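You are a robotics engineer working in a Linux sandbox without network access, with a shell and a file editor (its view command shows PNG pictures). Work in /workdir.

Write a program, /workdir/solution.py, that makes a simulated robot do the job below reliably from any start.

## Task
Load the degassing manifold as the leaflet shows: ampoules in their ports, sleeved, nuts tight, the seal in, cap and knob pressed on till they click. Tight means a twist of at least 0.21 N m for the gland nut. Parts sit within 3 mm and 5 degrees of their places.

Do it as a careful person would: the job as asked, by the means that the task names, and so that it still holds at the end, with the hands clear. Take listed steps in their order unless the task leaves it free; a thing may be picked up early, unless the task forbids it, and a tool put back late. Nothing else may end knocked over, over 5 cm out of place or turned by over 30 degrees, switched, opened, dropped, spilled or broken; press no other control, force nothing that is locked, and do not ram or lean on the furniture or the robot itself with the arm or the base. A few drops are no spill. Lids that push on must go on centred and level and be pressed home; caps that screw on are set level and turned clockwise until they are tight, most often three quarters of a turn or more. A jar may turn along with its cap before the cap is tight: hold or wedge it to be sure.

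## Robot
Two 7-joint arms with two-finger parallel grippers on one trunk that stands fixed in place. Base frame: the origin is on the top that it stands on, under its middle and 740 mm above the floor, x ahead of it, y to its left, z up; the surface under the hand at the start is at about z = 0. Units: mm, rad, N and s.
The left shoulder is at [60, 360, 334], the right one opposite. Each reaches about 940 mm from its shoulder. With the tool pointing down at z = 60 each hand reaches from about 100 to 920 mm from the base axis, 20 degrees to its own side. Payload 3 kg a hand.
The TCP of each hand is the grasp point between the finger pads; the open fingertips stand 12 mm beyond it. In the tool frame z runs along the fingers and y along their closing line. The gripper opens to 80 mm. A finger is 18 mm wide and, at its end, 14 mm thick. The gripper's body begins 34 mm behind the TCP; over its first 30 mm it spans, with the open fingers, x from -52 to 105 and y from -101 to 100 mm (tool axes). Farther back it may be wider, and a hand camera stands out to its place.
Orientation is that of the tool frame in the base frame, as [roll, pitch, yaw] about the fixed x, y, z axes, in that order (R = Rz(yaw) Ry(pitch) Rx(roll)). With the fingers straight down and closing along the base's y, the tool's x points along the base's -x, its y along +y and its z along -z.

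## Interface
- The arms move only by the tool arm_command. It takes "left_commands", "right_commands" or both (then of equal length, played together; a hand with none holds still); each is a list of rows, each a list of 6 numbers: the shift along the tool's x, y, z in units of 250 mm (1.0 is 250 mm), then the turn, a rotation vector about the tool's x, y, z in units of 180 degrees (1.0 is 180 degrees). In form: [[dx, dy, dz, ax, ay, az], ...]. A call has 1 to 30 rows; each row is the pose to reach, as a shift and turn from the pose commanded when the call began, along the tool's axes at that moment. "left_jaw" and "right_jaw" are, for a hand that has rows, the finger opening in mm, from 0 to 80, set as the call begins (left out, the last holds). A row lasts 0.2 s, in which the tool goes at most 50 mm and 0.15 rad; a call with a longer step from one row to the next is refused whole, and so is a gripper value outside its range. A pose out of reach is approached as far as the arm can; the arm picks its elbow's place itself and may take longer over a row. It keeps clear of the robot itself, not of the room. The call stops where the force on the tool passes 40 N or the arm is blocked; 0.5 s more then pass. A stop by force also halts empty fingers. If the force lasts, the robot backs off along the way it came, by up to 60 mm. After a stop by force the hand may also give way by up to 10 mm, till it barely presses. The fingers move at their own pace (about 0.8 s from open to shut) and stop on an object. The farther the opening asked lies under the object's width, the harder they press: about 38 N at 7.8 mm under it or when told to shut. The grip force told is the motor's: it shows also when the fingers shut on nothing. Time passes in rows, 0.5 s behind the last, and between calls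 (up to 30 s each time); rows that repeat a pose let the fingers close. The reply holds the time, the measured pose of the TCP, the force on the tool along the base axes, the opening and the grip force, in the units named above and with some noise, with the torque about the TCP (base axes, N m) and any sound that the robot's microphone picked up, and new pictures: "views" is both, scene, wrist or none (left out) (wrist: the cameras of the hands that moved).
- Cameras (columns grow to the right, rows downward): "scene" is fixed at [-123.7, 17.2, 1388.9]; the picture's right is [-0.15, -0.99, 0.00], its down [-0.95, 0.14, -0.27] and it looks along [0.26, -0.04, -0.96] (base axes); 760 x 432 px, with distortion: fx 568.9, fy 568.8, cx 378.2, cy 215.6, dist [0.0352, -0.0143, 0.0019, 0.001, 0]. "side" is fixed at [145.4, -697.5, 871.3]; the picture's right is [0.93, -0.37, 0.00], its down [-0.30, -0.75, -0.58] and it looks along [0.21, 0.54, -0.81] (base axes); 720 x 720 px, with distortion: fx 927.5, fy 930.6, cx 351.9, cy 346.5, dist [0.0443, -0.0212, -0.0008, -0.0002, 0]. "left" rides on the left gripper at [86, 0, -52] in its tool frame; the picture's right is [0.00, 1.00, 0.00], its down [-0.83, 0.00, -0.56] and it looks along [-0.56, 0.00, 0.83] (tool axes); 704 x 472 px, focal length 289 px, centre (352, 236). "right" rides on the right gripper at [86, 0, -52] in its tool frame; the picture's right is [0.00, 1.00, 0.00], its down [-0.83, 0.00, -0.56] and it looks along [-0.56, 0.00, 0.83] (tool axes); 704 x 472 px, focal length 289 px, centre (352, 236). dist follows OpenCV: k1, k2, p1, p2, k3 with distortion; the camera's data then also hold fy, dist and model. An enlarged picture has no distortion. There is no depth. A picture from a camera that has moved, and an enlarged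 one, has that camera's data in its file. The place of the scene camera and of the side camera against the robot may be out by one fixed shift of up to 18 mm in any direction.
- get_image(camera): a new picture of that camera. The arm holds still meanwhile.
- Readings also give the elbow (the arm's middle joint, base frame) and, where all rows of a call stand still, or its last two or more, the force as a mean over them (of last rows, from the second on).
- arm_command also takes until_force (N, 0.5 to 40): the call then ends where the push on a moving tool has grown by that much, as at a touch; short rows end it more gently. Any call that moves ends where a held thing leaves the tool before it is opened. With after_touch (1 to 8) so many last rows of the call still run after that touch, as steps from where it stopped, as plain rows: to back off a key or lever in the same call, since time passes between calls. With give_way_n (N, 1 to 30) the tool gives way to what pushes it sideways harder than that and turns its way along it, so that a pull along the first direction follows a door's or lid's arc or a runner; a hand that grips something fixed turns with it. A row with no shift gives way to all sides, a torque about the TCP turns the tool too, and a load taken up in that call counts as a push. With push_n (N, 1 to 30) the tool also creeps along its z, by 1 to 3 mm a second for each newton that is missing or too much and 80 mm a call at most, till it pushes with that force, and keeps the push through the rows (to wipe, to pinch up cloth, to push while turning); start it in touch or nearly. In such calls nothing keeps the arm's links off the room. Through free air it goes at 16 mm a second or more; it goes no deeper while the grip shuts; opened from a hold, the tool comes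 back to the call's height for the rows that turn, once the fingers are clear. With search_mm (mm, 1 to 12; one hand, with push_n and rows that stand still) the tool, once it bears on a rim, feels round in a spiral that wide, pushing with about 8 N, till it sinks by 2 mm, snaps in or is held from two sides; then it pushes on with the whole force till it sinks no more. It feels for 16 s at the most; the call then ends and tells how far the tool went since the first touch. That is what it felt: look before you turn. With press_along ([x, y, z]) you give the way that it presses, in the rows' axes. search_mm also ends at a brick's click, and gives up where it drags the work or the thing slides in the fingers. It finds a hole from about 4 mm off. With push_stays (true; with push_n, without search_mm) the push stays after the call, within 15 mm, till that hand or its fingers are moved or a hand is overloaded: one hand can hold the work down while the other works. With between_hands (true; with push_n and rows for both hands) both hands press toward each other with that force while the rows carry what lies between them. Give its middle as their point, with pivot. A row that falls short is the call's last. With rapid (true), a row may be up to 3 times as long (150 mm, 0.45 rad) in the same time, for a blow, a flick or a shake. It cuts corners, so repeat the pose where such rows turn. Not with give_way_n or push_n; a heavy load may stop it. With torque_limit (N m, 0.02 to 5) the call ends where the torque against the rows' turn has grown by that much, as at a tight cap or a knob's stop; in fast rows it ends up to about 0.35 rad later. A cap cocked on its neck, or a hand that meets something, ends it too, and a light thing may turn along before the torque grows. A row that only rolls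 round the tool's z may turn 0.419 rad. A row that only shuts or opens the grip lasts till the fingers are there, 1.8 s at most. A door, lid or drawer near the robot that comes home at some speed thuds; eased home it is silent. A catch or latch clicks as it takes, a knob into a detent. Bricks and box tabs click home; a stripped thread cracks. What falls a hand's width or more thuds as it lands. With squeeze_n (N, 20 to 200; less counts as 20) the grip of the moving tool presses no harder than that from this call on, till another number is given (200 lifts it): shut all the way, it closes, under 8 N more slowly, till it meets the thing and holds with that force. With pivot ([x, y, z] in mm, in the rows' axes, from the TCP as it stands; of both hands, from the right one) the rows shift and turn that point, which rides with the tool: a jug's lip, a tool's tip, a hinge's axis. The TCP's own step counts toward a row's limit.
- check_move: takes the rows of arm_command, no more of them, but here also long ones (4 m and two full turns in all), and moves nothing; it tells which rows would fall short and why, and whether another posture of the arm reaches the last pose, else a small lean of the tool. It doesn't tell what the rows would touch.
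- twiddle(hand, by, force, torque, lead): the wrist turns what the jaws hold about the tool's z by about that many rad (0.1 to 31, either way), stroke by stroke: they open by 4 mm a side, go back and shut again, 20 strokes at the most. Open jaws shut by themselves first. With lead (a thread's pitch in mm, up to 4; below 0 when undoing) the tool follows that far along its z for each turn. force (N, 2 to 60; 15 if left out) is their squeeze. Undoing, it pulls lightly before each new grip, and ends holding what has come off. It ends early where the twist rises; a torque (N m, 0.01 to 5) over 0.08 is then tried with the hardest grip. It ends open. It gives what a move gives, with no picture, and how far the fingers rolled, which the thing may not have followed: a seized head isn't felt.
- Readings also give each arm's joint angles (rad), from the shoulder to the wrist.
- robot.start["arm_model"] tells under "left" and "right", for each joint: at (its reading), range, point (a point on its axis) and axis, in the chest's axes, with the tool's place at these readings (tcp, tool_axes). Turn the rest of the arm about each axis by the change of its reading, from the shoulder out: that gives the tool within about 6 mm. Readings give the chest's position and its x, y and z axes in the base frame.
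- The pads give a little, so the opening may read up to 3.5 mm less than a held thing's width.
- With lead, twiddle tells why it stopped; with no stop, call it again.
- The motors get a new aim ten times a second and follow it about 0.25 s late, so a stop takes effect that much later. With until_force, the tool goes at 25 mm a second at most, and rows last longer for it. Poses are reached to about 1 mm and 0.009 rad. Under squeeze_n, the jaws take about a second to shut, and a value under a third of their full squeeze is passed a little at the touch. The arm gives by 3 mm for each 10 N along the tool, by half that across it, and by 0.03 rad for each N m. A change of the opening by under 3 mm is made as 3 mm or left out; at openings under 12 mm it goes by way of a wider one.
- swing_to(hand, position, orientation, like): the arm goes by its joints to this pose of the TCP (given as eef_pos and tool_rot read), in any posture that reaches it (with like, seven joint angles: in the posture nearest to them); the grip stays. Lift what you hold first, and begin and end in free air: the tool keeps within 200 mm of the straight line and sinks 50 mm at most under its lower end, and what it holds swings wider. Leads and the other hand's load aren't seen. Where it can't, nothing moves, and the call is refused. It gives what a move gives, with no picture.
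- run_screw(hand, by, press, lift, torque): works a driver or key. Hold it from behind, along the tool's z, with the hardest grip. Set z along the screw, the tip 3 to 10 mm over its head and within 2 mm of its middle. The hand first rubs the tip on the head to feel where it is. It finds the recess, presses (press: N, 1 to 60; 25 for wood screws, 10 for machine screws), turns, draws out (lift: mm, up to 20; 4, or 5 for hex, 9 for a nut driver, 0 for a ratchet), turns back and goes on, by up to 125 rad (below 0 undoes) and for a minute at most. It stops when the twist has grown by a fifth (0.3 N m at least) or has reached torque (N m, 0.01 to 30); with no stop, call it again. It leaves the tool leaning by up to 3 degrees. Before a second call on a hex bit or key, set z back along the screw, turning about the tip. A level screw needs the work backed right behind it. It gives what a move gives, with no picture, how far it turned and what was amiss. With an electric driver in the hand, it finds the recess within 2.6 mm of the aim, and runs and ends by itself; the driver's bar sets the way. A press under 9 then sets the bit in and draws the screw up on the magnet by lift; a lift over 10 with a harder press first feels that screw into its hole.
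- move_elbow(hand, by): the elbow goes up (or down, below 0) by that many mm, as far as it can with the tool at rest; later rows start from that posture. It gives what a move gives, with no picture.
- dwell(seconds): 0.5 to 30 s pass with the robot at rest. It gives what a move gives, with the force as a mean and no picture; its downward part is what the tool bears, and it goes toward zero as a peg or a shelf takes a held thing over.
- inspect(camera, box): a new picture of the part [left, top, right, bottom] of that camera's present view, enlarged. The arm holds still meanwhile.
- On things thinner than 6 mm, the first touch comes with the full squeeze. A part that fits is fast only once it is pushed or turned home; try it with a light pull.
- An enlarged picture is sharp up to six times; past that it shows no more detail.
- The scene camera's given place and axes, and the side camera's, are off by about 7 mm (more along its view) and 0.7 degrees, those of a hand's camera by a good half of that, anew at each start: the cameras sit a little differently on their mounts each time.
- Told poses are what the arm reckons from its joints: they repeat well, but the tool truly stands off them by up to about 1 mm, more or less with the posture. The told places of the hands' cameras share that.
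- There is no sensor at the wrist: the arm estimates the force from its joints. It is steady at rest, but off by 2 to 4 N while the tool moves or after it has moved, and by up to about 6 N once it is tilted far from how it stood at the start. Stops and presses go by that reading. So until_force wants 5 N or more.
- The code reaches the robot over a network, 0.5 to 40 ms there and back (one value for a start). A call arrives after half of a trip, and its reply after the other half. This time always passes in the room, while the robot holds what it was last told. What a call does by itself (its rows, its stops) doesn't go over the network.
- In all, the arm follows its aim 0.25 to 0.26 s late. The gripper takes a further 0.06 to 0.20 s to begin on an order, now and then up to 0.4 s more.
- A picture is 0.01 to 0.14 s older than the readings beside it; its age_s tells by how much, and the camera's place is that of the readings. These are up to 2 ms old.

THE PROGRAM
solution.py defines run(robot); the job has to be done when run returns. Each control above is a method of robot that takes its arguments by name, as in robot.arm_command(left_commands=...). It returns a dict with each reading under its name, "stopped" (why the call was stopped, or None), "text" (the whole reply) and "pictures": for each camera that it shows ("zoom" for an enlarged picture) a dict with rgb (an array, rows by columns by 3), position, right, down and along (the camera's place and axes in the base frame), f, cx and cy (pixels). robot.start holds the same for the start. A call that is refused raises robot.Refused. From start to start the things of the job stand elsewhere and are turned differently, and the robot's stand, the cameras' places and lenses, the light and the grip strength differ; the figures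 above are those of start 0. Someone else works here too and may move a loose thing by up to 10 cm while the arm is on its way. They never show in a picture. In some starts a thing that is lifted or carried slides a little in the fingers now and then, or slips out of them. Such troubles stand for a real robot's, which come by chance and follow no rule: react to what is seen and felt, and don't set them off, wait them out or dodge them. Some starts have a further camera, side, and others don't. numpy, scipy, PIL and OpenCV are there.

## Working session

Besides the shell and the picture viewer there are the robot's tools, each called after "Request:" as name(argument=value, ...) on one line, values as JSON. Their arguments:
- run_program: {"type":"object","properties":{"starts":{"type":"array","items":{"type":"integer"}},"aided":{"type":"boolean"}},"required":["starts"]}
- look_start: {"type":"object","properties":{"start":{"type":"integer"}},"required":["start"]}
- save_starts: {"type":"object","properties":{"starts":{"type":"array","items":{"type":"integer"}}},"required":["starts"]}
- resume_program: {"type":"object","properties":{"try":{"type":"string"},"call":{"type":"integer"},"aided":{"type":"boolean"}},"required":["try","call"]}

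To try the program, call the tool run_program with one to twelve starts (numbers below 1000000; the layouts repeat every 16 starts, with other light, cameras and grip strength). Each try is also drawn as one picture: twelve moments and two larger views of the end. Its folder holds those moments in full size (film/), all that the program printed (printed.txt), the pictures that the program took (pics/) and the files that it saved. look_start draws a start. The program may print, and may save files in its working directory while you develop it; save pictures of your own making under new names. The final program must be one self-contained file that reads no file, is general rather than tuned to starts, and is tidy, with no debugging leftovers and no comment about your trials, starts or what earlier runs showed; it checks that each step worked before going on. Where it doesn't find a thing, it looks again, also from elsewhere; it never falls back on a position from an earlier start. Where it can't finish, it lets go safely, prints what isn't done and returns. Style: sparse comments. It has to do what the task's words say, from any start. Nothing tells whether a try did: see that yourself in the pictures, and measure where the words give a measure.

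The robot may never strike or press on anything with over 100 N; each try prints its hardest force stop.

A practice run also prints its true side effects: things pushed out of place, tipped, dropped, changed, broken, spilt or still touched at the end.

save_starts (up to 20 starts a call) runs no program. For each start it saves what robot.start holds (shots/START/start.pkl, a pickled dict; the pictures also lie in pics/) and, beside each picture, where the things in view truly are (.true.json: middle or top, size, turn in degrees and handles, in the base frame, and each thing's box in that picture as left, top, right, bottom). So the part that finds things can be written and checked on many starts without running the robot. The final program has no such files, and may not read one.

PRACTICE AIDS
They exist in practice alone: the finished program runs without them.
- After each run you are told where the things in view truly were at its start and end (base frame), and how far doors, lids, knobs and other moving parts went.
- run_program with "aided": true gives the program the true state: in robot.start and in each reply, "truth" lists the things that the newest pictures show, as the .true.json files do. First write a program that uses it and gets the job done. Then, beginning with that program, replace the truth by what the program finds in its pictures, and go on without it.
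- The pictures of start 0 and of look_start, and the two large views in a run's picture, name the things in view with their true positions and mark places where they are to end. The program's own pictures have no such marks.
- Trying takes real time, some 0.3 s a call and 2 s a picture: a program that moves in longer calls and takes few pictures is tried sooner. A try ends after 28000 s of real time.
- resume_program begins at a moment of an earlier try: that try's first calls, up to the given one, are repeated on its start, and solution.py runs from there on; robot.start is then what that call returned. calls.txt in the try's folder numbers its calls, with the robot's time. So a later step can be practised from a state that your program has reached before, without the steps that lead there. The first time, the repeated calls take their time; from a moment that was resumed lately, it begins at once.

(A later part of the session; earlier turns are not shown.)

Request:
run_program(starts=[412,413,414,415,416,417,418,419,420,421,422,423])

```text
start 412: the program ran to its end; ended at 42 s after 34 calls; force stops 0; side effects: none; picture: runs/058_start412/film.png
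truly, at the start (base frame, mm): green banded ampoule middle [456.0, 179.0, 32.0], turned -90.0 degrees; seal sleeve middle [150.0, 242.0, 6.0], turned -133.0 degrees; red banded ampoule middle [456.0, 263.0, 32.0], turned -90.0 degrees; seal sleeve middle [300.0, 540.0, 6.0], turned -31.0 degrees; yellow banded ampoule middle [456.0, 137.0, 32.0], turned -90.0 degrees; seal sleeve middle [177.0, 307.0, 6.0], turned -56.0 degrees; blue banded ampoule middle [456.0, 221.0, 32.0], turned -90.0 degrees; seal sleeve middle [415.0, 493.0, 6.0], turned -49.0 degrees; port seal middle [449.0, 335.0, 6.0], turned 9.0 degrees; gland nut middle [195.0, -224.0, 12.0], turned 154.0 degrees; gland nut middle [466.0, -66.0, 12.0], turned -5.0 degrees; gland nut middle [147.0, 17.0, 12.0], turned -74.0 degrees; gland nut middle [365.0, -53.0, 12.0], turned 113.0 degrees; port cap middle [240.0, 489.0, 10.0], turned -25.0 degrees; vent knob middle [147.0, 132.0, 9.0], turned -9.0 degrees; manifold leaflet middle [605.0, 146.0, 133.0], turned -88.0 degrees
truly, at the end (base frame, mm): green banded ampoule middle [456.0, 179.0, 32.0], turned -90.0 degrees; seal sleeve middle [150.0, 242.0, 6.0], turned -133.0 degrees; red banded ampoule middle [456.0, 263.0, 32.0], turned -90.0 degrees; seal sleeve middle [300.0, 540.0, 6.0], turned -31.0 degrees; yellow banded ampoule middle [456.0, 137.0, 32.0], turned -90.0 degrees; seal sleeve middle [177.0, 307.0, 6.0], turned -56.0 degrees; blue banded ampoule middle [456.0, 221.0, 32.0], turned -90.0 degrees; seal sleeve middle [415.0, 493.0, 6.0], turned -49.0 degrees; port seal middle [449.0, 335.0, 6.0], turned 9.0 degrees; gland nut middle [195.0, -224.0, 12.0], turned 154.0 degrees; gland nut middle [466.0, -66.0, 12.0], turned -5.0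 degrees; gland nut middle [147.0, 17.0, 12.0], turned -74.0 degrees; gland nut middle [365.0, -53.0, 12.0], turned 113.0 degrees; port cap middle [240.0, 489.0, 10.0], turned -25.0 degrees; vent knob middle [147.0, 132.0, 9.0], turned -9.0 degrees; degassing manifold block middle [336.0, 200.0, 33.0], turned -90.0 degrees
survey only; missing []

start 413: the program ran to its end; ended at 49 s after 37 calls; force stops 0; side effects: none; picture: runs/058_start413/film.png
truly, at the start (base frame, mm): green banded ampoule middle [456.0, -21.0, 32.0], turned -90.0 degrees; seal sleeve middle [419.0, 129.0, 6.0], turned -91.0 degrees; red banded ampoule middle [456.0, 63.0, 32.0], turned -90.0 degrees; seal sleeve middle [135.0, 162.0, 6.0], turned -90.0 degrees; yellow banded ampoule middle [456.0, -63.0, 32.0], turned -90.0 degrees; seal sleeve middle [202.0, 149.0, 6.0], turned 40.0 degrees; blue banded ampoule middle [456.0, 21.0, 32.0], turned -90.0 degrees; seal sleeve middle [315.0, 252.0, 6.0], turned -175.0 degrees; port seal middle [474.0, 353.0, 6.0], turned -28.0 degrees; gland nut middle [363.0, -268.0, 12.0], turned 135.0 degrees; gland nut middle [173.0, -91.0, 12.0], turned 75.0 degrees; gland nut middle [444.0, -207.0, 12.0], turned 177.0 degrees; gland nut middle [143.0, -176.0, 12.0], turned 41.0 degrees; port cap middle [177.0, -21.0, 10.0], turned 81.0 degrees; vent knob middle [222.0, -176.0, 9.0], turned 48.0 degrees; manifold leaflet middle [618.0, 72.0, 133.0], turned -93.0 degrees
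truly, at the end (base frame, mm): green banded ampoule middle [456.0, -21.0, 32.0], turned -90.0 degrees; seal sleeve middle [419.0, 129.0, 6.0], turned -91.0 degrees; red banded ampoule middle [456.0, 63.0, 32.0], turned -90.0 degrees; seal sleeve middle [135.0, 162.0, 6.0], turned -90.0 degrees; yellow banded ampoule middle [456.0, -63.0, 32.0], turned -90.0 degrees; seal sleeve middle [202.0, 149.0, 6.0], turned 40.0 degrees; blue banded ampoule middle [456.0, 21.0, 32.0], turned -90.0 degrees; seal sleeve middle [315.0, 252.0, 6.0], turned -175.0 degrees; port seal middle [474.0, 353.0, 6.0], turned -28.0 degrees; gland nut middle [363.0, -268.0, 12.0], turned 135.0 degrees; gland nut middle [173.0, -91.0, 12.0], turned 75.0 degrees; gland nut middle [444.0, -207.0, 12.0], turned 177.0 degrees; gland nut middle [143.0, -176.0, 12.0], turned 41.0 degrees; port cap middle [177.0, -21.0, 10.0], turned 81.0 degrees; vent knob middle [222.0, -176.0, 9.0], turned 48.0 degrees; degassing manifold block middle [336.0, 0.0, 33.0], turned -90.0 degrees
survey only; missing []

start 414: the program ran to its end; ended at 42 s after 34 calls; force stops 0; side effects: none; picture: runs/058_start414/film.png
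truly, at the start (base frame, mm): green banded ampoule middle [456.0, -221.0, 32.0], turned -90.0 degrees; seal sleeve middle [399.0, 171.0, 6.0], turned 142.0 degrees; red banded ampoule middle [456.0, -137.0, 32.0], turned -90.0 degrees; seal sleeve middle [227.0, 79.0, 6.0], turned -150.0 degrees; yellow banded ampoule middle [456.0, -263.0, 32.0], turned -90.0 degrees; seal sleeve middle [423.0, -141.0, 6.0], turned 85.0 degrees; blue banded ampoule middle [456.0, -179.0, 32.0], turned -90.0 degrees; seal sleeve middle [499.0, 83.0, 6.0], turned 108.0 degrees; port seal middle [457.0, 36.0, 6.0], turned 146.0 degrees; gland nut middle [231.0, -605.0, 12.0], turned 131.0 degrees; gland nut middle [209.0, -302.0, 12.0], turned -171.0 degrees; gland nut middle [483.0, -376.0, 12.0], turned -23.0 degrees; gland nut middle [254.0, -463.0, 12.0], turned 17.0 degrees; port cap middle [156.0, -24.0, 10.0], turned 44.0 degrees; vent knob middle [390.0, -536.0, 9.0], turned -2.0 degrees; manifold leaflet middle [630.0, -200.0, 133.0], turned -90.0 degrees
truly, at the end (base frame, mm): green banded ampoule middle [456.0, -221.0, 32.0], turned -90.0 degrees; seal sleeve middle [399.0, 171.0, 6.0], turned 142.0 degrees; red banded ampoule middle [456.0, -137.0, 32.0], turned -90.0 degrees; seal sleeve middle [227.0, 79.0, 6.0], turned -150.0 degrees; yellow banded ampoule middle [456.0, -263.0, 32.0], turned -90.0 degrees; seal sleeve middle [423.0, -141.0, 6.0], turned 85.0 degrees; blue banded ampoule middle [456.0, -179.0, 32.0], turned -90.0 degrees; seal sleeve middle [499.0, 83.0, 6.0], turned 108.0 degrees; port seal middle [457.0, 36.0, 6.0], turned 146.0 degrees; gland nut middle [231.0, -605.0, 12.0], turned 131.0 degrees; gland nut middle [209.0, -302.0, 12.0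], turned -171.0 degrees; gland nut middle [483.0, -376.0, 12.0], turned -23.0 degrees; gland nut middle [254.0, -463.0, 12.0], turned 17.0 degrees; port cap middle [156.0, -24.0, 10.0], turned 44.0 degrees; vent knob middle [390.0, -536.0, 9.0], turned -2.0 degrees; degassing manifold block middle [336.0, -200.0, 33.0], turned -90.0 degrees
survey only; missing []

start 415: the program ran to its end; ended at 40 s after 34 calls; force stops 0; side effects: none; picture: runs/058_start415/film.png
truly, at the start (base frame, mm): green banded ampoule middle [456.0, 79.0, 32.0], turned -90.0 degrees; seal sleeve middle [411.0, 373.0, 6.0], turned 176.0 degrees; red banded ampoule middle [456.0, 163.0, 32.0], turned -90.0 degrees; seal sleeve middle [425.0, 214.0, 6.0], turned 152.0 degrees; yellow banded ampoule middle [456.0, 37.0, 32.0], turned -90.0 degrees; seal sleeve middle [343.0, 512.0, 6.0], turned -5.0 degrees; blue banded ampoule middle [456.0, 121.0, 32.0], turned -90.0 degrees; seal sleeve middle [262.0, 416.0, 6.0], turned -145.0 degrees; port seal middle [469.0, 392.0, 6.0], turned 161.0 degrees; gland nut middle [366.0, -180.0, 12.0], turned 95.0 degrees; gland nut middle [213.0, -5.0, 12.0], turned -29.0 degrees; gland nut middle [432.0, -92.0, 12.0], turned 3.0 degrees; gland nut middle [288.0, -251.0, 12.0], turned 137.0 degrees; port cap middle [188.0, 118.0, 10.0], turned -132.0 degrees; vent knob middle [528.0, -225.0, 9.0], turned 166.0 degrees; manifold leaflet middle [624.0, 99.0, 133.0], turned -90.0 degrees
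truly, at the end (base frame, mm): green banded ampoule middle [456.0, 79.0, 32.0], turned -90.0 degrees; seal sleeve middle [411.0, 373.0, 6.0], turned 176.0 degrees; red banded ampoule middle [456.0, 163.0, 32.0], turned -90.0 degrees; seal sleeve middle [425.0, 214.0, 6.0], turned 152.0 degrees; yellow banded ampoule middle [456.0, 37.0, 32.0], turned -90.0 degrees; seal sleeve middle [343.0, 512.0, 6.0], turned -5.0 degrees; blue banded ampoule middle [456.0, 121.0, 32.0], turned -90.0 degrees; seal sleeve middle [262.0, 416.0, 6.0], turned -145.0 degrees; port seal middle [469.0, 392.0, 6.0], turned 161.0 degrees; gland nut middle [366.0, -180.0, 12.0], turned 95.0 degrees; gland nut middle [213.0, -5.0, 12.0], turned -29.0 degrees; gland nut middle [432.0, -92.0, 12.0], turned 3.0 degrees; gland nut middle [288.0, -251.0, 12.0], turned 137.0 degrees; port cap middle [188.0, 118.0, 10.0], turned -132.0 degrees; vent knob middle [528.0, -225.0, 9.0], turned 166.0 degrees; degassing manifold block middle [336.0, 100.0, 33.0], turned -90.0 degrees
survey only; missing []

start 416: the program ran to its end; ended at 40 s after 34 calls; force stops 0; side effects: none; picture: runs/058_start416/film.png
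truly, at the start (base frame, mm): green banded ampoule middle [406.0, -71.0, 32.0], turned -90.0 degrees; seal sleeve middle [399.0, 142.0, 6.0], turned 104.0 degrees; red banded ampoule middle [406.0, 13.0, 32.0], turned -90.0 degrees; seal sleeve middle [222.0, 292.0, 6.0], turned -76.0 degrees; yellow banded ampoule middle [406.0, -113.0, 32.0], turned -90.0 degrees; seal sleeve middle [135.0, 35.0, 6.0], turned 140.0 degrees; blue banded ampoule middle [406.0, -29.0, 32.0], turned -90.0 degrees; seal sleeve middle [189.0, 58.0, 6.0], turned -50.0 degrees; port seal middle [415.0, 210.0, 6.0], turned 34.0 degrees; gland nut middle [428.0, -276.0, 12.0], turned -55.0 degrees; gland nut middle [392.0, -481.0, 12.0], turned 8.0 degrees; gland nut middle [217.0, -303.0, 12.0], turned -93.0 degrees; gland nut middle [396.0, -214.0, 12.0], turned -5.0 degrees; port cap middle [536.0, 238.0, 10.0], turned -112.0 degrees; vent knob middle [187.0, -143.0, 9.0], turned 158.0 degrees; manifold leaflet middle [570.0, -43.0, 133.0], turned -91.0 degrees
truly, at the end (base frame, mm): green banded ampoule middle [406.0, -71.0, 32.0], turned -90.0 degrees; seal sleeve middle [399.0, 142.0, 6.0], turned 104.0 degrees; red banded ampoule middle [406.0, 13.0, 32.0], turned -90.0 degrees; seal sleeve middle [222.0, 292.0, 6.0], turned -76.0 degrees; yellow banded ampoule middle [406.0, -113.0, 32.0], turned -90.0 degrees; seal sleeve middle [135.0, 35.0, 6.0], turned 140.0 degrees; blue banded ampoule middle [406.0, -29.0, 32.0], turned -90.0 degrees; seal sleeve middle [189.0, 58.0, 6.0], turned -50.0 degrees; port seal middle [415.0, 210.0, 6.0], turned 34.0 degrees; gland nut middle [428.0, -276.0, 12.0], turned -55.0 degrees; gland nut middle [392.0, -481.0, 12.0], turned 8.0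 degrees; gland nut middle [217.0, -303.0, 12.0], turned -93.0 degrees; gland nut middle [396.0, -214.0, 12.0], turned -5.0 degrees; port cap middle [536.0, 238.0, 10.0], turned -112.0 degrees; vent knob middle [187.0, -143.0, 9.0], turned 158.0 degrees; degassing manifold block middle [286.0, -50.0, 33.0], turned -90.0 degrees
survey only; missing []

start 417: the program ran to its end; ended at 41 s after 34 calls; force stops 0; side effects: none; picture: runs/058_start417/film.png
truly, at the start (base frame, mm): green banded ampoule middle [406.0, 129.0, 32.0], turned -90.0 degrees; seal sleeve middle [445.0, 338.0, 6.0], turned 94.0 degrees; red banded ampoule middle [406.0, 213.0, 32.0], turned -90.0 degrees; seal sleeve middle [191.0, 179.0, 6.0], turned 37.0 degrees; yellow banded ampoule middle [406.0, 87.0, 32.0], turned -90.0 degrees; seal sleeve middle [257.0, 406.0, 6.0], turned 113.0 degrees; blue banded ampoule middle [406.0, 171.0, 32.0], turned -90.0 degrees; seal sleeve middle [386.0, 421.0, 6.0], turned -60.0 degrees; port seal middle [384.0, 495.0, 6.0], turned -179.0 degrees; gland nut middle [326.0, -238.0, 12.0], turned -34.0 degrees; gland nut middle [101.0, 159.0, 12.0], turned -157.0 degrees; gland nut middle [204.0, -115.0, 12.0], turned -146.0 degrees; gland nut middle [446.0, 72.0, 12.0], turned -6.0 degrees; port cap middle [218.0, 523.0, 10.0], turned -4.0 degrees; vent knob middle [292.0, -117.0, 9.0], turned -93.0 degrees; manifold leaflet middle [580.0, 150.0, 133.0], turned -90.0 degrees
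truly, at the end (base frame, mm): green banded ampoule middle [406.0, 129.0, 32.0], turned -90.0 degrees; seal sleeve middle [445.0, 338.0, 6.0], turned 94.0 degrees; red banded ampoule middle [406.0, 213.0, 32.0], turned -90.0 degrees; seal sleeve middle [191.0, 179.0, 6.0], turned 37.0 degrees; yellow banded ampoule middle [406.0, 87.0, 32.0], turned -90.0 degrees; seal sleeve middle [257.0, 406.0, 6.0], turned 113.0 degrees; blue banded ampoule middle [406.0, 171.0, 32.0], turned -90.0 degrees; seal sleeve middle [386.0, 421.0, 6.0], turned -60.0 degrees; port seal middle [384.0, 495.0, 6.0], turned -179.0 degrees; gland nut middle [326.0, -238.0, 12.0], turned -34.0 degrees; gland nut middle [101.0, 159.0, 12.0], turned -157.0 degrees; gland nut middle [204.0, -115.0, 12.0], turned -146.0 degrees; gland nut middle [446.0, 72.0, 12.0], turned -6.0 degrees; port cap middle [218.0, 523.0, 10.0], turned -4.0 degrees; vent knob middle [292.0, -117.0, 9.0], turned -93.0 degrees; degassing manifold block middle [286.0, 150.0, 33.0], turned -90.0 degrees
survey only; missing []

start 418: the program ran to its end; ended at 40 s after 34 calls; force stops 0; side effects: none; picture: runs/058_start418/film.png
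truly, at the start (base frame, mm): green banded ampoule middle [356.0, 129.0, 32.0], turned -90.0 degrees; seal sleeve middle [361.0, 470.0, 6.0], turned 78.0 degrees; red banded ampoule middle [356.0, 213.0, 32.0], turned -90.0 degrees; seal sleeve middle [135.0, 233.0, 6.0], turned 130.0 degrees; yellow banded ampoule middle [356.0, 87.0, 32.0], turned -90.0 degrees; blue banded ampoule middle [356.0, 171.0, 32.0], turned -90.0 degrees; seal sleeve middle [57.0, 231.0, 6.0], turned 71.0 degrees; port seal middle [152.0, 437.0, 6.0], turned 121.0 degrees; gland nut middle [450.0, -29.0, 12.0], turned -126.0 degrees; gland nut middle [80.0, 35.0, 12.0], turned 97.0 degrees; gland nut middle [372.0, -188.0, 12.0], turned -119.0 degrees; gland nut middle [199.0, -109.0, 12.0], turned -2.0 degrees; port cap middle [230.0, 418.0, 10.0], turned -135.0 degrees; vent knob middle [59.0, 98.0, 9.0], turned 68.0 degrees; manifold leaflet middle [493.0, 247.0, 133.0], turned -91.0 degrees; ring binder middle [491.0, 750.0, 159.0], turned -90.0 degrees
truly, at the end (base frame, mm): green banded ampoule middle [356.0, 129.0, 32.0], turned -90.0 degrees; seal sleeve middle [361.0, 470.0, 6.0], turned 78.0 degrees; red banded ampoule middle [356.0, 213.0, 32.0], turned -90.0 degrees; seal sleeve middle [135.0, 233.0, 6.0], turned 130.0 degrees; yellow banded ampoule middle [356.0, 87.0, 32.0], turned -90.0 degrees; seal sleeve middle [54.0, 490.0, 6.0], turned -129.0 degrees; blue banded ampoule middle [356.0, 171.0, 32.0], turned -90.0 degrees; seal sleeve middle [57.0, 231.0, 6.0], turned 71.0 degrees; port seal middle [152.0, 437.0, 6.0], turned 121.0 degrees; gland nut middle [450.0, -29.0, 12.0], turned -126.0 degrees; gland nut middle [80.0, 35.0, 12.0], turned 97.0 degrees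; gland nut middle [372.0, -188.0, 12.0], turned -119.0 degrees; gland nut middle [199.0, -109.0, 12.0], turned -2.0 degrees; port cap middle [230.0, 418.0, 10.0], turned -135.0 degrees; vent knob middle [59.0, 98.0, 9.0], turned 68.0 degrees; manifold leaflet middle [493.0, 247.0, 133.0], turned -91.0 degrees
survey only; missing []

start 419: the program ran to its end; ended at 41 s after 34 calls; force stops 0; side effects: none; picture: runs/058_start419/film.png
truly, at the start (base frame, mm): green banded ampoule middle [456.0, -21.0, 32.0], turned -90.0 degrees; seal sleeve middle [253.0, 252.0, 6.0], turned 124.0 degrees; red banded ampoule middle [456.0, 63.0, 32.0], turned -90.0 degrees; seal sleeve middle [523.0, 264.0, 6.0], turned -138.0 degrees; yellow banded ampoule middle [456.0, -63.0, 32.0], turned -90.0 degrees; seal sleeve middle [171.0, -35.0, 6.0], turned 100.0 degrees; blue banded ampoule middle [456.0, 21.0, 32.0], turned -90.0 degrees; seal sleeve middle [234.0, 387.0, 6.0], turned 77.0 degrees; port seal middle [344.0, 289.0, 6.0], turned -172.0 degrees; gland nut middle [191.0, -155.0, 12.0], turned -37.0 degrees; gland nut middle [429.0, -193.0, 12.0], turned 25.0 degrees; gland nut middle [246.0, -322.0, 12.0], turned -71.0 degrees; gland nut middle [455.0, -253.0, 12.0], turned -22.0 degrees; port cap middle [494.0, -110.0, 10.0], turned 153.0 degrees; vent knob middle [348.0, -332.0, 9.0], turned -160.0 degrees; manifold leaflet middle [630.0, 0.0, 133.0], turned -90.0 degrees
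truly, at the end (base frame, mm): green banded ampoule middle [456.0, -21.0, 32.0], turned -90.0 degrees; seal sleeve middle [253.0, 252.0, 6.0], turned 124.0 degrees; red banded ampoule middle [456.0, 63.0, 32.0], turned -90.0 degrees; seal sleeve middle [523.0, 264.0, 6.0], turned -138.0 degrees; yellow banded ampoule middle [456.0, -63.0, 32.0], turned -90.0 degrees; seal sleeve middle [171.0, -35.0, 6.0], turned 100.0 degrees; blue banded ampoule middle [456.0, 21.0, 32.0], turned -90.0 degrees; seal sleeve middle [234.0, 387.0, 6.0], turned 77.0 degrees; port seal middle [344.0, 289.0, 6.0], turned -172.0 degrees; gland nut middle [191.0, -155.0, 12.0], turned -37.0 degrees; gland nut middle [429.0, -193.0, 12.0], turned 25.0 degrees; gland nut middle [246.0, -322.0, 12.0], turned -71.0 degrees; gland nut middle [455.0, -253.0, 12.0], turned -22.0 degrees; port cap middle [494.0, -110.0, 10.0], turned 153.0 degrees; vent knob middle [348.0, -332.0, 9.0], turned -160.0 degrees; degassing manifold block middle [336.0, 0.0, 33.0], turned -90.0 degrees
survey only; missing []

start 420: the program ran to its end; ended at 47 s after 37 calls; force stops 0; side effects: none; picture: runs/058_start420/film.png
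truly, at the start (base frame, mm): green banded ampoule middle [456.0, -21.0, 32.0], turned -90.0 degrees; seal sleeve middle [205.0, -4.0, 6.0], turned -144.0 degrees; red banded ampoule middle [456.0, 63.0, 32.0], turned -90.0 degrees; seal sleeve middle [449.0, 374.0, 6.0], turned -94.0 degrees; yellow banded ampoule middle [456.0, -63.0, 32.0], turned -90.0 degrees; seal sleeve middle [370.0, 381.0, 6.0], turned -37.0 degrees; blue banded ampoule middle [456.0, 21.0, 32.0], turned -90.0 degrees; seal sleeve middle [256.0, 311.0, 6.0], turned 21.0 degrees; port seal middle [289.0, 387.0, 6.0], turned 9.0 degrees; gland nut middle [421.0, -278.0, 12.0], turned 176.0 degrees; gland nut middle [496.0, -90.0, 12.0], turned 94.0 degrees; gland nut middle [284.0, -298.0, 12.0], turned -179.0 degrees; gland nut middle [303.0, -429.0, 12.0], turned -165.0 degrees; port cap middle [150.0, 85.0, 10.0], turned 163.0 degrees; vent knob middle [213.0, -303.0, 9.0], turned 145.0 degrees; manifold leaflet middle [630.0, 0.0, 133.0], turned -90.0 degrees
truly, at the end (base frame, mm): green banded ampoule middle [456.0, -21.0, 32.0], turned -90.0 degrees; seal sleeve middle [205.0, -4.0, 6.0], turned -144.0 degrees; red banded ampoule middle [456.0, 63.0, 32.0], turned -90.0 degrees; seal sleeve middle [449.0, 374.0, 6.0], turned -94.0 degrees; yellow banded ampoule middle [456.0, -63.0, 32.0], turned -90.0 degrees; seal sleeve middle [370.0, 381.0, 6.0], turned -37.0 degrees; blue banded ampoule middle [456.0, 21.0, 32.0], turned -90.0 degrees; seal sleeve middle [256.0, 311.0, 6.0], turned 21.0 degrees; port seal middle [289.0, 387.0, 6.0], turned 9.0 degrees; gland nut middle [421.0, -278.0, 12.0], turned 176.0 degrees; gland nut middle [496.0, -90.0, 12.0], turned 94.0 degrees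; gland nut middle [284.0, -298.0, 12.0], turned -179.0 degrees; gland nut middle [303.0, -429.0, 12.0], turned -165.0 degrees; port cap middle [150.0, 85.0, 10.0], turned 163.0 degrees; vent knob middle [213.0, -303.0, 9.0], turned 145.0 degrees; degassing manifold block middle [336.0, 0.0, 33.0], turned -90.0 degrees
survey only; missing []

start 421: the program ran to its end; ended at 41 s after 34 calls; force stops 0; side effects: none; picture: runs/058_start421/film.png
truly, at the start (base frame, mm): green banded ampoule middle [456.0, 129.0, 32.0], turned -90.0 degrees; seal sleeve middle [168.0, 158.0, 6.0], turned 159.0 degrees; red banded ampoule middle [456.0, 213.0, 32.0], turned -90.0 degrees; seal sleeve middle [429.0, 483.0, 6.0], turned 5.0 degrees; yellow banded ampoule middle [456.0, 87.0, 32.0], turned -90.0 degrees; seal sleeve middle [238.0, 261.0, 6.0], turned 138.0 degrees; blue banded ampoule middle [456.0, 171.0, 32.0], turned -90.0 degrees; seal sleeve middle [483.0, 321.0, 6.0], turned 20.0 degrees; port seal middle [216.0, 481.0, 6.0], turned -79.0 degrees; gland nut middle [466.0, -8.0, 12.0], turned 133.0 degrees; gland nut middle [310.0, -139.0, 12.0], turned -97.0 degrees; gland nut middle [410.0, -173.0, 12.0], turned 136.0 degrees; gland nut middle [208.0, -150.0, 12.0], turned 176.0 degrees; port cap middle [431.0, 372.0, 10.0], turned 78.0 degrees; vent knob middle [501.0, -100.0, 9.0], turned 72.0 degrees; manifold leaflet middle [630.0, 150.0, 133.0], turned -90.0 degrees
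truly, at the end (base frame, mm): green banded ampoule middle [456.0, 129.0, 32.0], turned -90.0 degrees; seal sleeve middle [168.0, 158.0, 6.0], turned 159.0 degrees; red banded ampoule middle [456.0, 213.0, 32.0], turned -90.0 degrees; seal sleeve middle [429.0, 483.0, 6.0], turned 5.0 degrees; yellow banded ampoule middle [456.0, 87.0, 32.0], turned -90.0 degrees; seal sleeve middle [238.0, 261.0, 6.0], turned 138.0 degrees; blue banded ampoule middle [456.0, 171.0, 32.0], turned -90.0 degrees; seal sleeve middle [483.0, 321.0, 6.0], turned 20.0 degrees; port seal middle [216.0, 481.0, 6.0], turned -79.0 degrees; gland nut middle [466.0, -8.0, 12.0], turned 133.0 degrees; gland nut middle [310.0, -139.0, 12.0], turned -97.0 degrees; gland nut middle [410.0, -173.0, 12.0], turned 136.0 degrees; gland nut middle [208.0, -150.0, 12.0], turned 176.0 degrees; port cap middle [431.0, 372.0, 10.0], turned 78.0 degrees; vent knob middle [501.0, -100.0, 9.0], turned 72.0 degrees; degassing manifold block middle [336.0, 150.0, 33.0], turned -90.0 degrees
survey only; missing []

start 422: the program ran to its end; ended at 40 s after 34 calls; force stops 0; side effects: none; picture: runs/058_start422/film.png
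truly, at the start (base frame, mm): green banded ampoule middle [456.0, -121.0, 32.0], turned -90.0 degrees; seal sleeve middle [490.0, -86.0, 6.0], turned 106.0 degrees; red banded ampoule middle [456.0, -37.0, 32.0], turned -90.0 degrees; seal sleeve middle [270.0, 261.0, 6.0], turned -17.0 degrees; yellow banded ampoule middle [456.0, -163.0, 32.0], turned -90.0 degrees; seal sleeve middle [495.0, -7.0, 6.0], turned 60.0 degrees; blue banded ampoule middle [456.0, -79.0, 32.0], turned -90.0 degrees; seal sleeve middle [195.0, -53.0, 6.0], turned 100.0 degrees; port seal middle [468.0, 73.0, 6.0], turned -46.0 degrees; gland nut middle [241.0, -114.0, 12.0], turned 65.0 degrees; gland nut middle [482.0, -324.0, 12.0], turned -4.0 degrees; gland nut middle [421.0, -200.0, 12.0], turned -90.0 degrees; gland nut middle [181.0, -231.0, 12.0], turned -79.0 degrees; port cap middle [463.0, 293.0, 10.0], turned 83.0 degrees; vent knob middle [219.0, -419.0, 9.0], turned 125.0 degrees; manifold leaflet middle [630.0, -112.0, 133.0], turned -90.0 degrees
truly, at the end (base frame, mm): green banded ampoule middle [456.0, -121.0, 32.0], turned -90.0 degrees; seal sleeve middle [490.0, -86.0, 6.0], turned 106.0 degrees; red banded ampoule middle [456.0, -37.0, 32.0], turned -90.0 degrees; seal sleeve middle [270.0, 261.0, 6.0], turned -17.0 degrees; yellow banded ampoule middle [456.0, -163.0, 32.0], turned -90.0 degrees; seal sleeve middle [495.0, -7.0, 6.0], turned 60.0 degrees; blue banded ampoule middle [456.0, -79.0, 32.0], turned -90.0 degrees; seal sleeve middle [195.0, -53.0, 6.0], turned 100.0 degrees; port seal middle [468.0, 73.0, 6.0], turned -46.0 degrees; gland nut middle [241.0, -114.0, 12.0], turned 65.0 degrees; gland nut middle [482.0, -324.0, 12.0], turned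 -4.0 degrees; gland nut middle [421.0, -200.0, 12.0], turned -90.0 degrees; gland nut middle [181.0, -231.0, 12.0], turned -79.0 degrees; port cap middle [463.0, 293.0, 10.0], turned 83.0 degrees; vent knob middle [219.0, -419.0, 9.0], turned 125.0 degrees; degassing manifold block middle [336.0, -100.0, 33.0], turned -90.0 degrees
survey only; missing []

start 423: the program ran to its end; ended at 48 s after 37 calls; force stops 0; side effects: none; picture: runs/058_start423/film.png
truly, at the start (base frame, mm): green banded ampoule middle [456.0, -221.0, 32.0], turned -90.0 degrees; seal sleeve middle [474.0, 115.0, 6.0], turned 21.0 degrees; red banded ampoule middle [456.0, -137.0, 32.0], turned -90.0 degrees; seal sleeve middle [177.0, 104.0, 6.0], turned 142.0 degrees; yellow banded ampoule middle [456.0, -263.0, 32.0], turned -90.0 degrees; seal sleeve middle [549.0, 48.0, 6.0], turned 2.0 degrees; blue banded ampoule middle [456.0, -179.0, 32.0], turned -90.0 degrees; seal sleeve middle [137.0, -134.0, 6.0], turned -122.0 degrees; port seal middle [364.0, 100.0, 6.0], turned 20.0 degrees; gland nut middle [453.0, -361.0, 12.0], turned 151.0 degrees; gland nut middle [154.0, -484.0, 12.0], turned 31.0 degrees; gland nut middle [309.0, -475.0, 12.0], turned -77.0 degrees; gland nut middle [208.0, -254.0, 12.0], turned 103.0 degrees; port cap middle [203.0, -79.0, 10.0], turned 162.0 degrees; vent knob middle [287.0, -540.0, 9.0], turned -168.0 degrees; manifold leaflet middle [626.0, -253.0, 133.0], turned -90.0 degrees
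truly, at the end (base frame, mm): green banded ampoule middle [456.0, -221.0, 32.0], turned -90.0 degrees; seal sleeve middle [474.0, 115.0, 6.0], turned 21.0 degrees; red banded ampoule middle [456.0, -137.0, 32.0], turned -90.0 degrees; seal sleeve middle [177.0, 104.0, 6.0], turned 142.0 degrees; yellow banded ampoule middle [456.0, -263.0, 32.0], turned -90.0 degrees; seal sleeve middle [549.0, 48.0, 6.0], turned 2.0 degrees; blue banded ampoule middle [456.0, -179.0, 32.0], turned -90.0 degrees; seal sleeve middle [137.0, -134.0, 6.0], turned -122.0 degrees; port seal middle [364.0, 100.0, 6.0], turned 20.0 degrees; gland nut middle [453.0, -361.0, 12.0], turned 151.0 degrees; gland nut middle [154.0, -484.0, 12.0], turned 31.0 degrees; gland nut middle [309.0, -475.0, 12.0], turned -77.0 degrees; gland nut middle [208.0, -254.0, 12.0], turned 103.0 degrees; port cap middle [203.0, -79.0, 10.0], turned 162.0 degrees; vent knob middle [287.0, -540.0, 9.0], turned -168.0 degrees; degassing manifold block middle [336.0, -200.0, 33.0], turned -90.0 degrees
survey only; missing []
```

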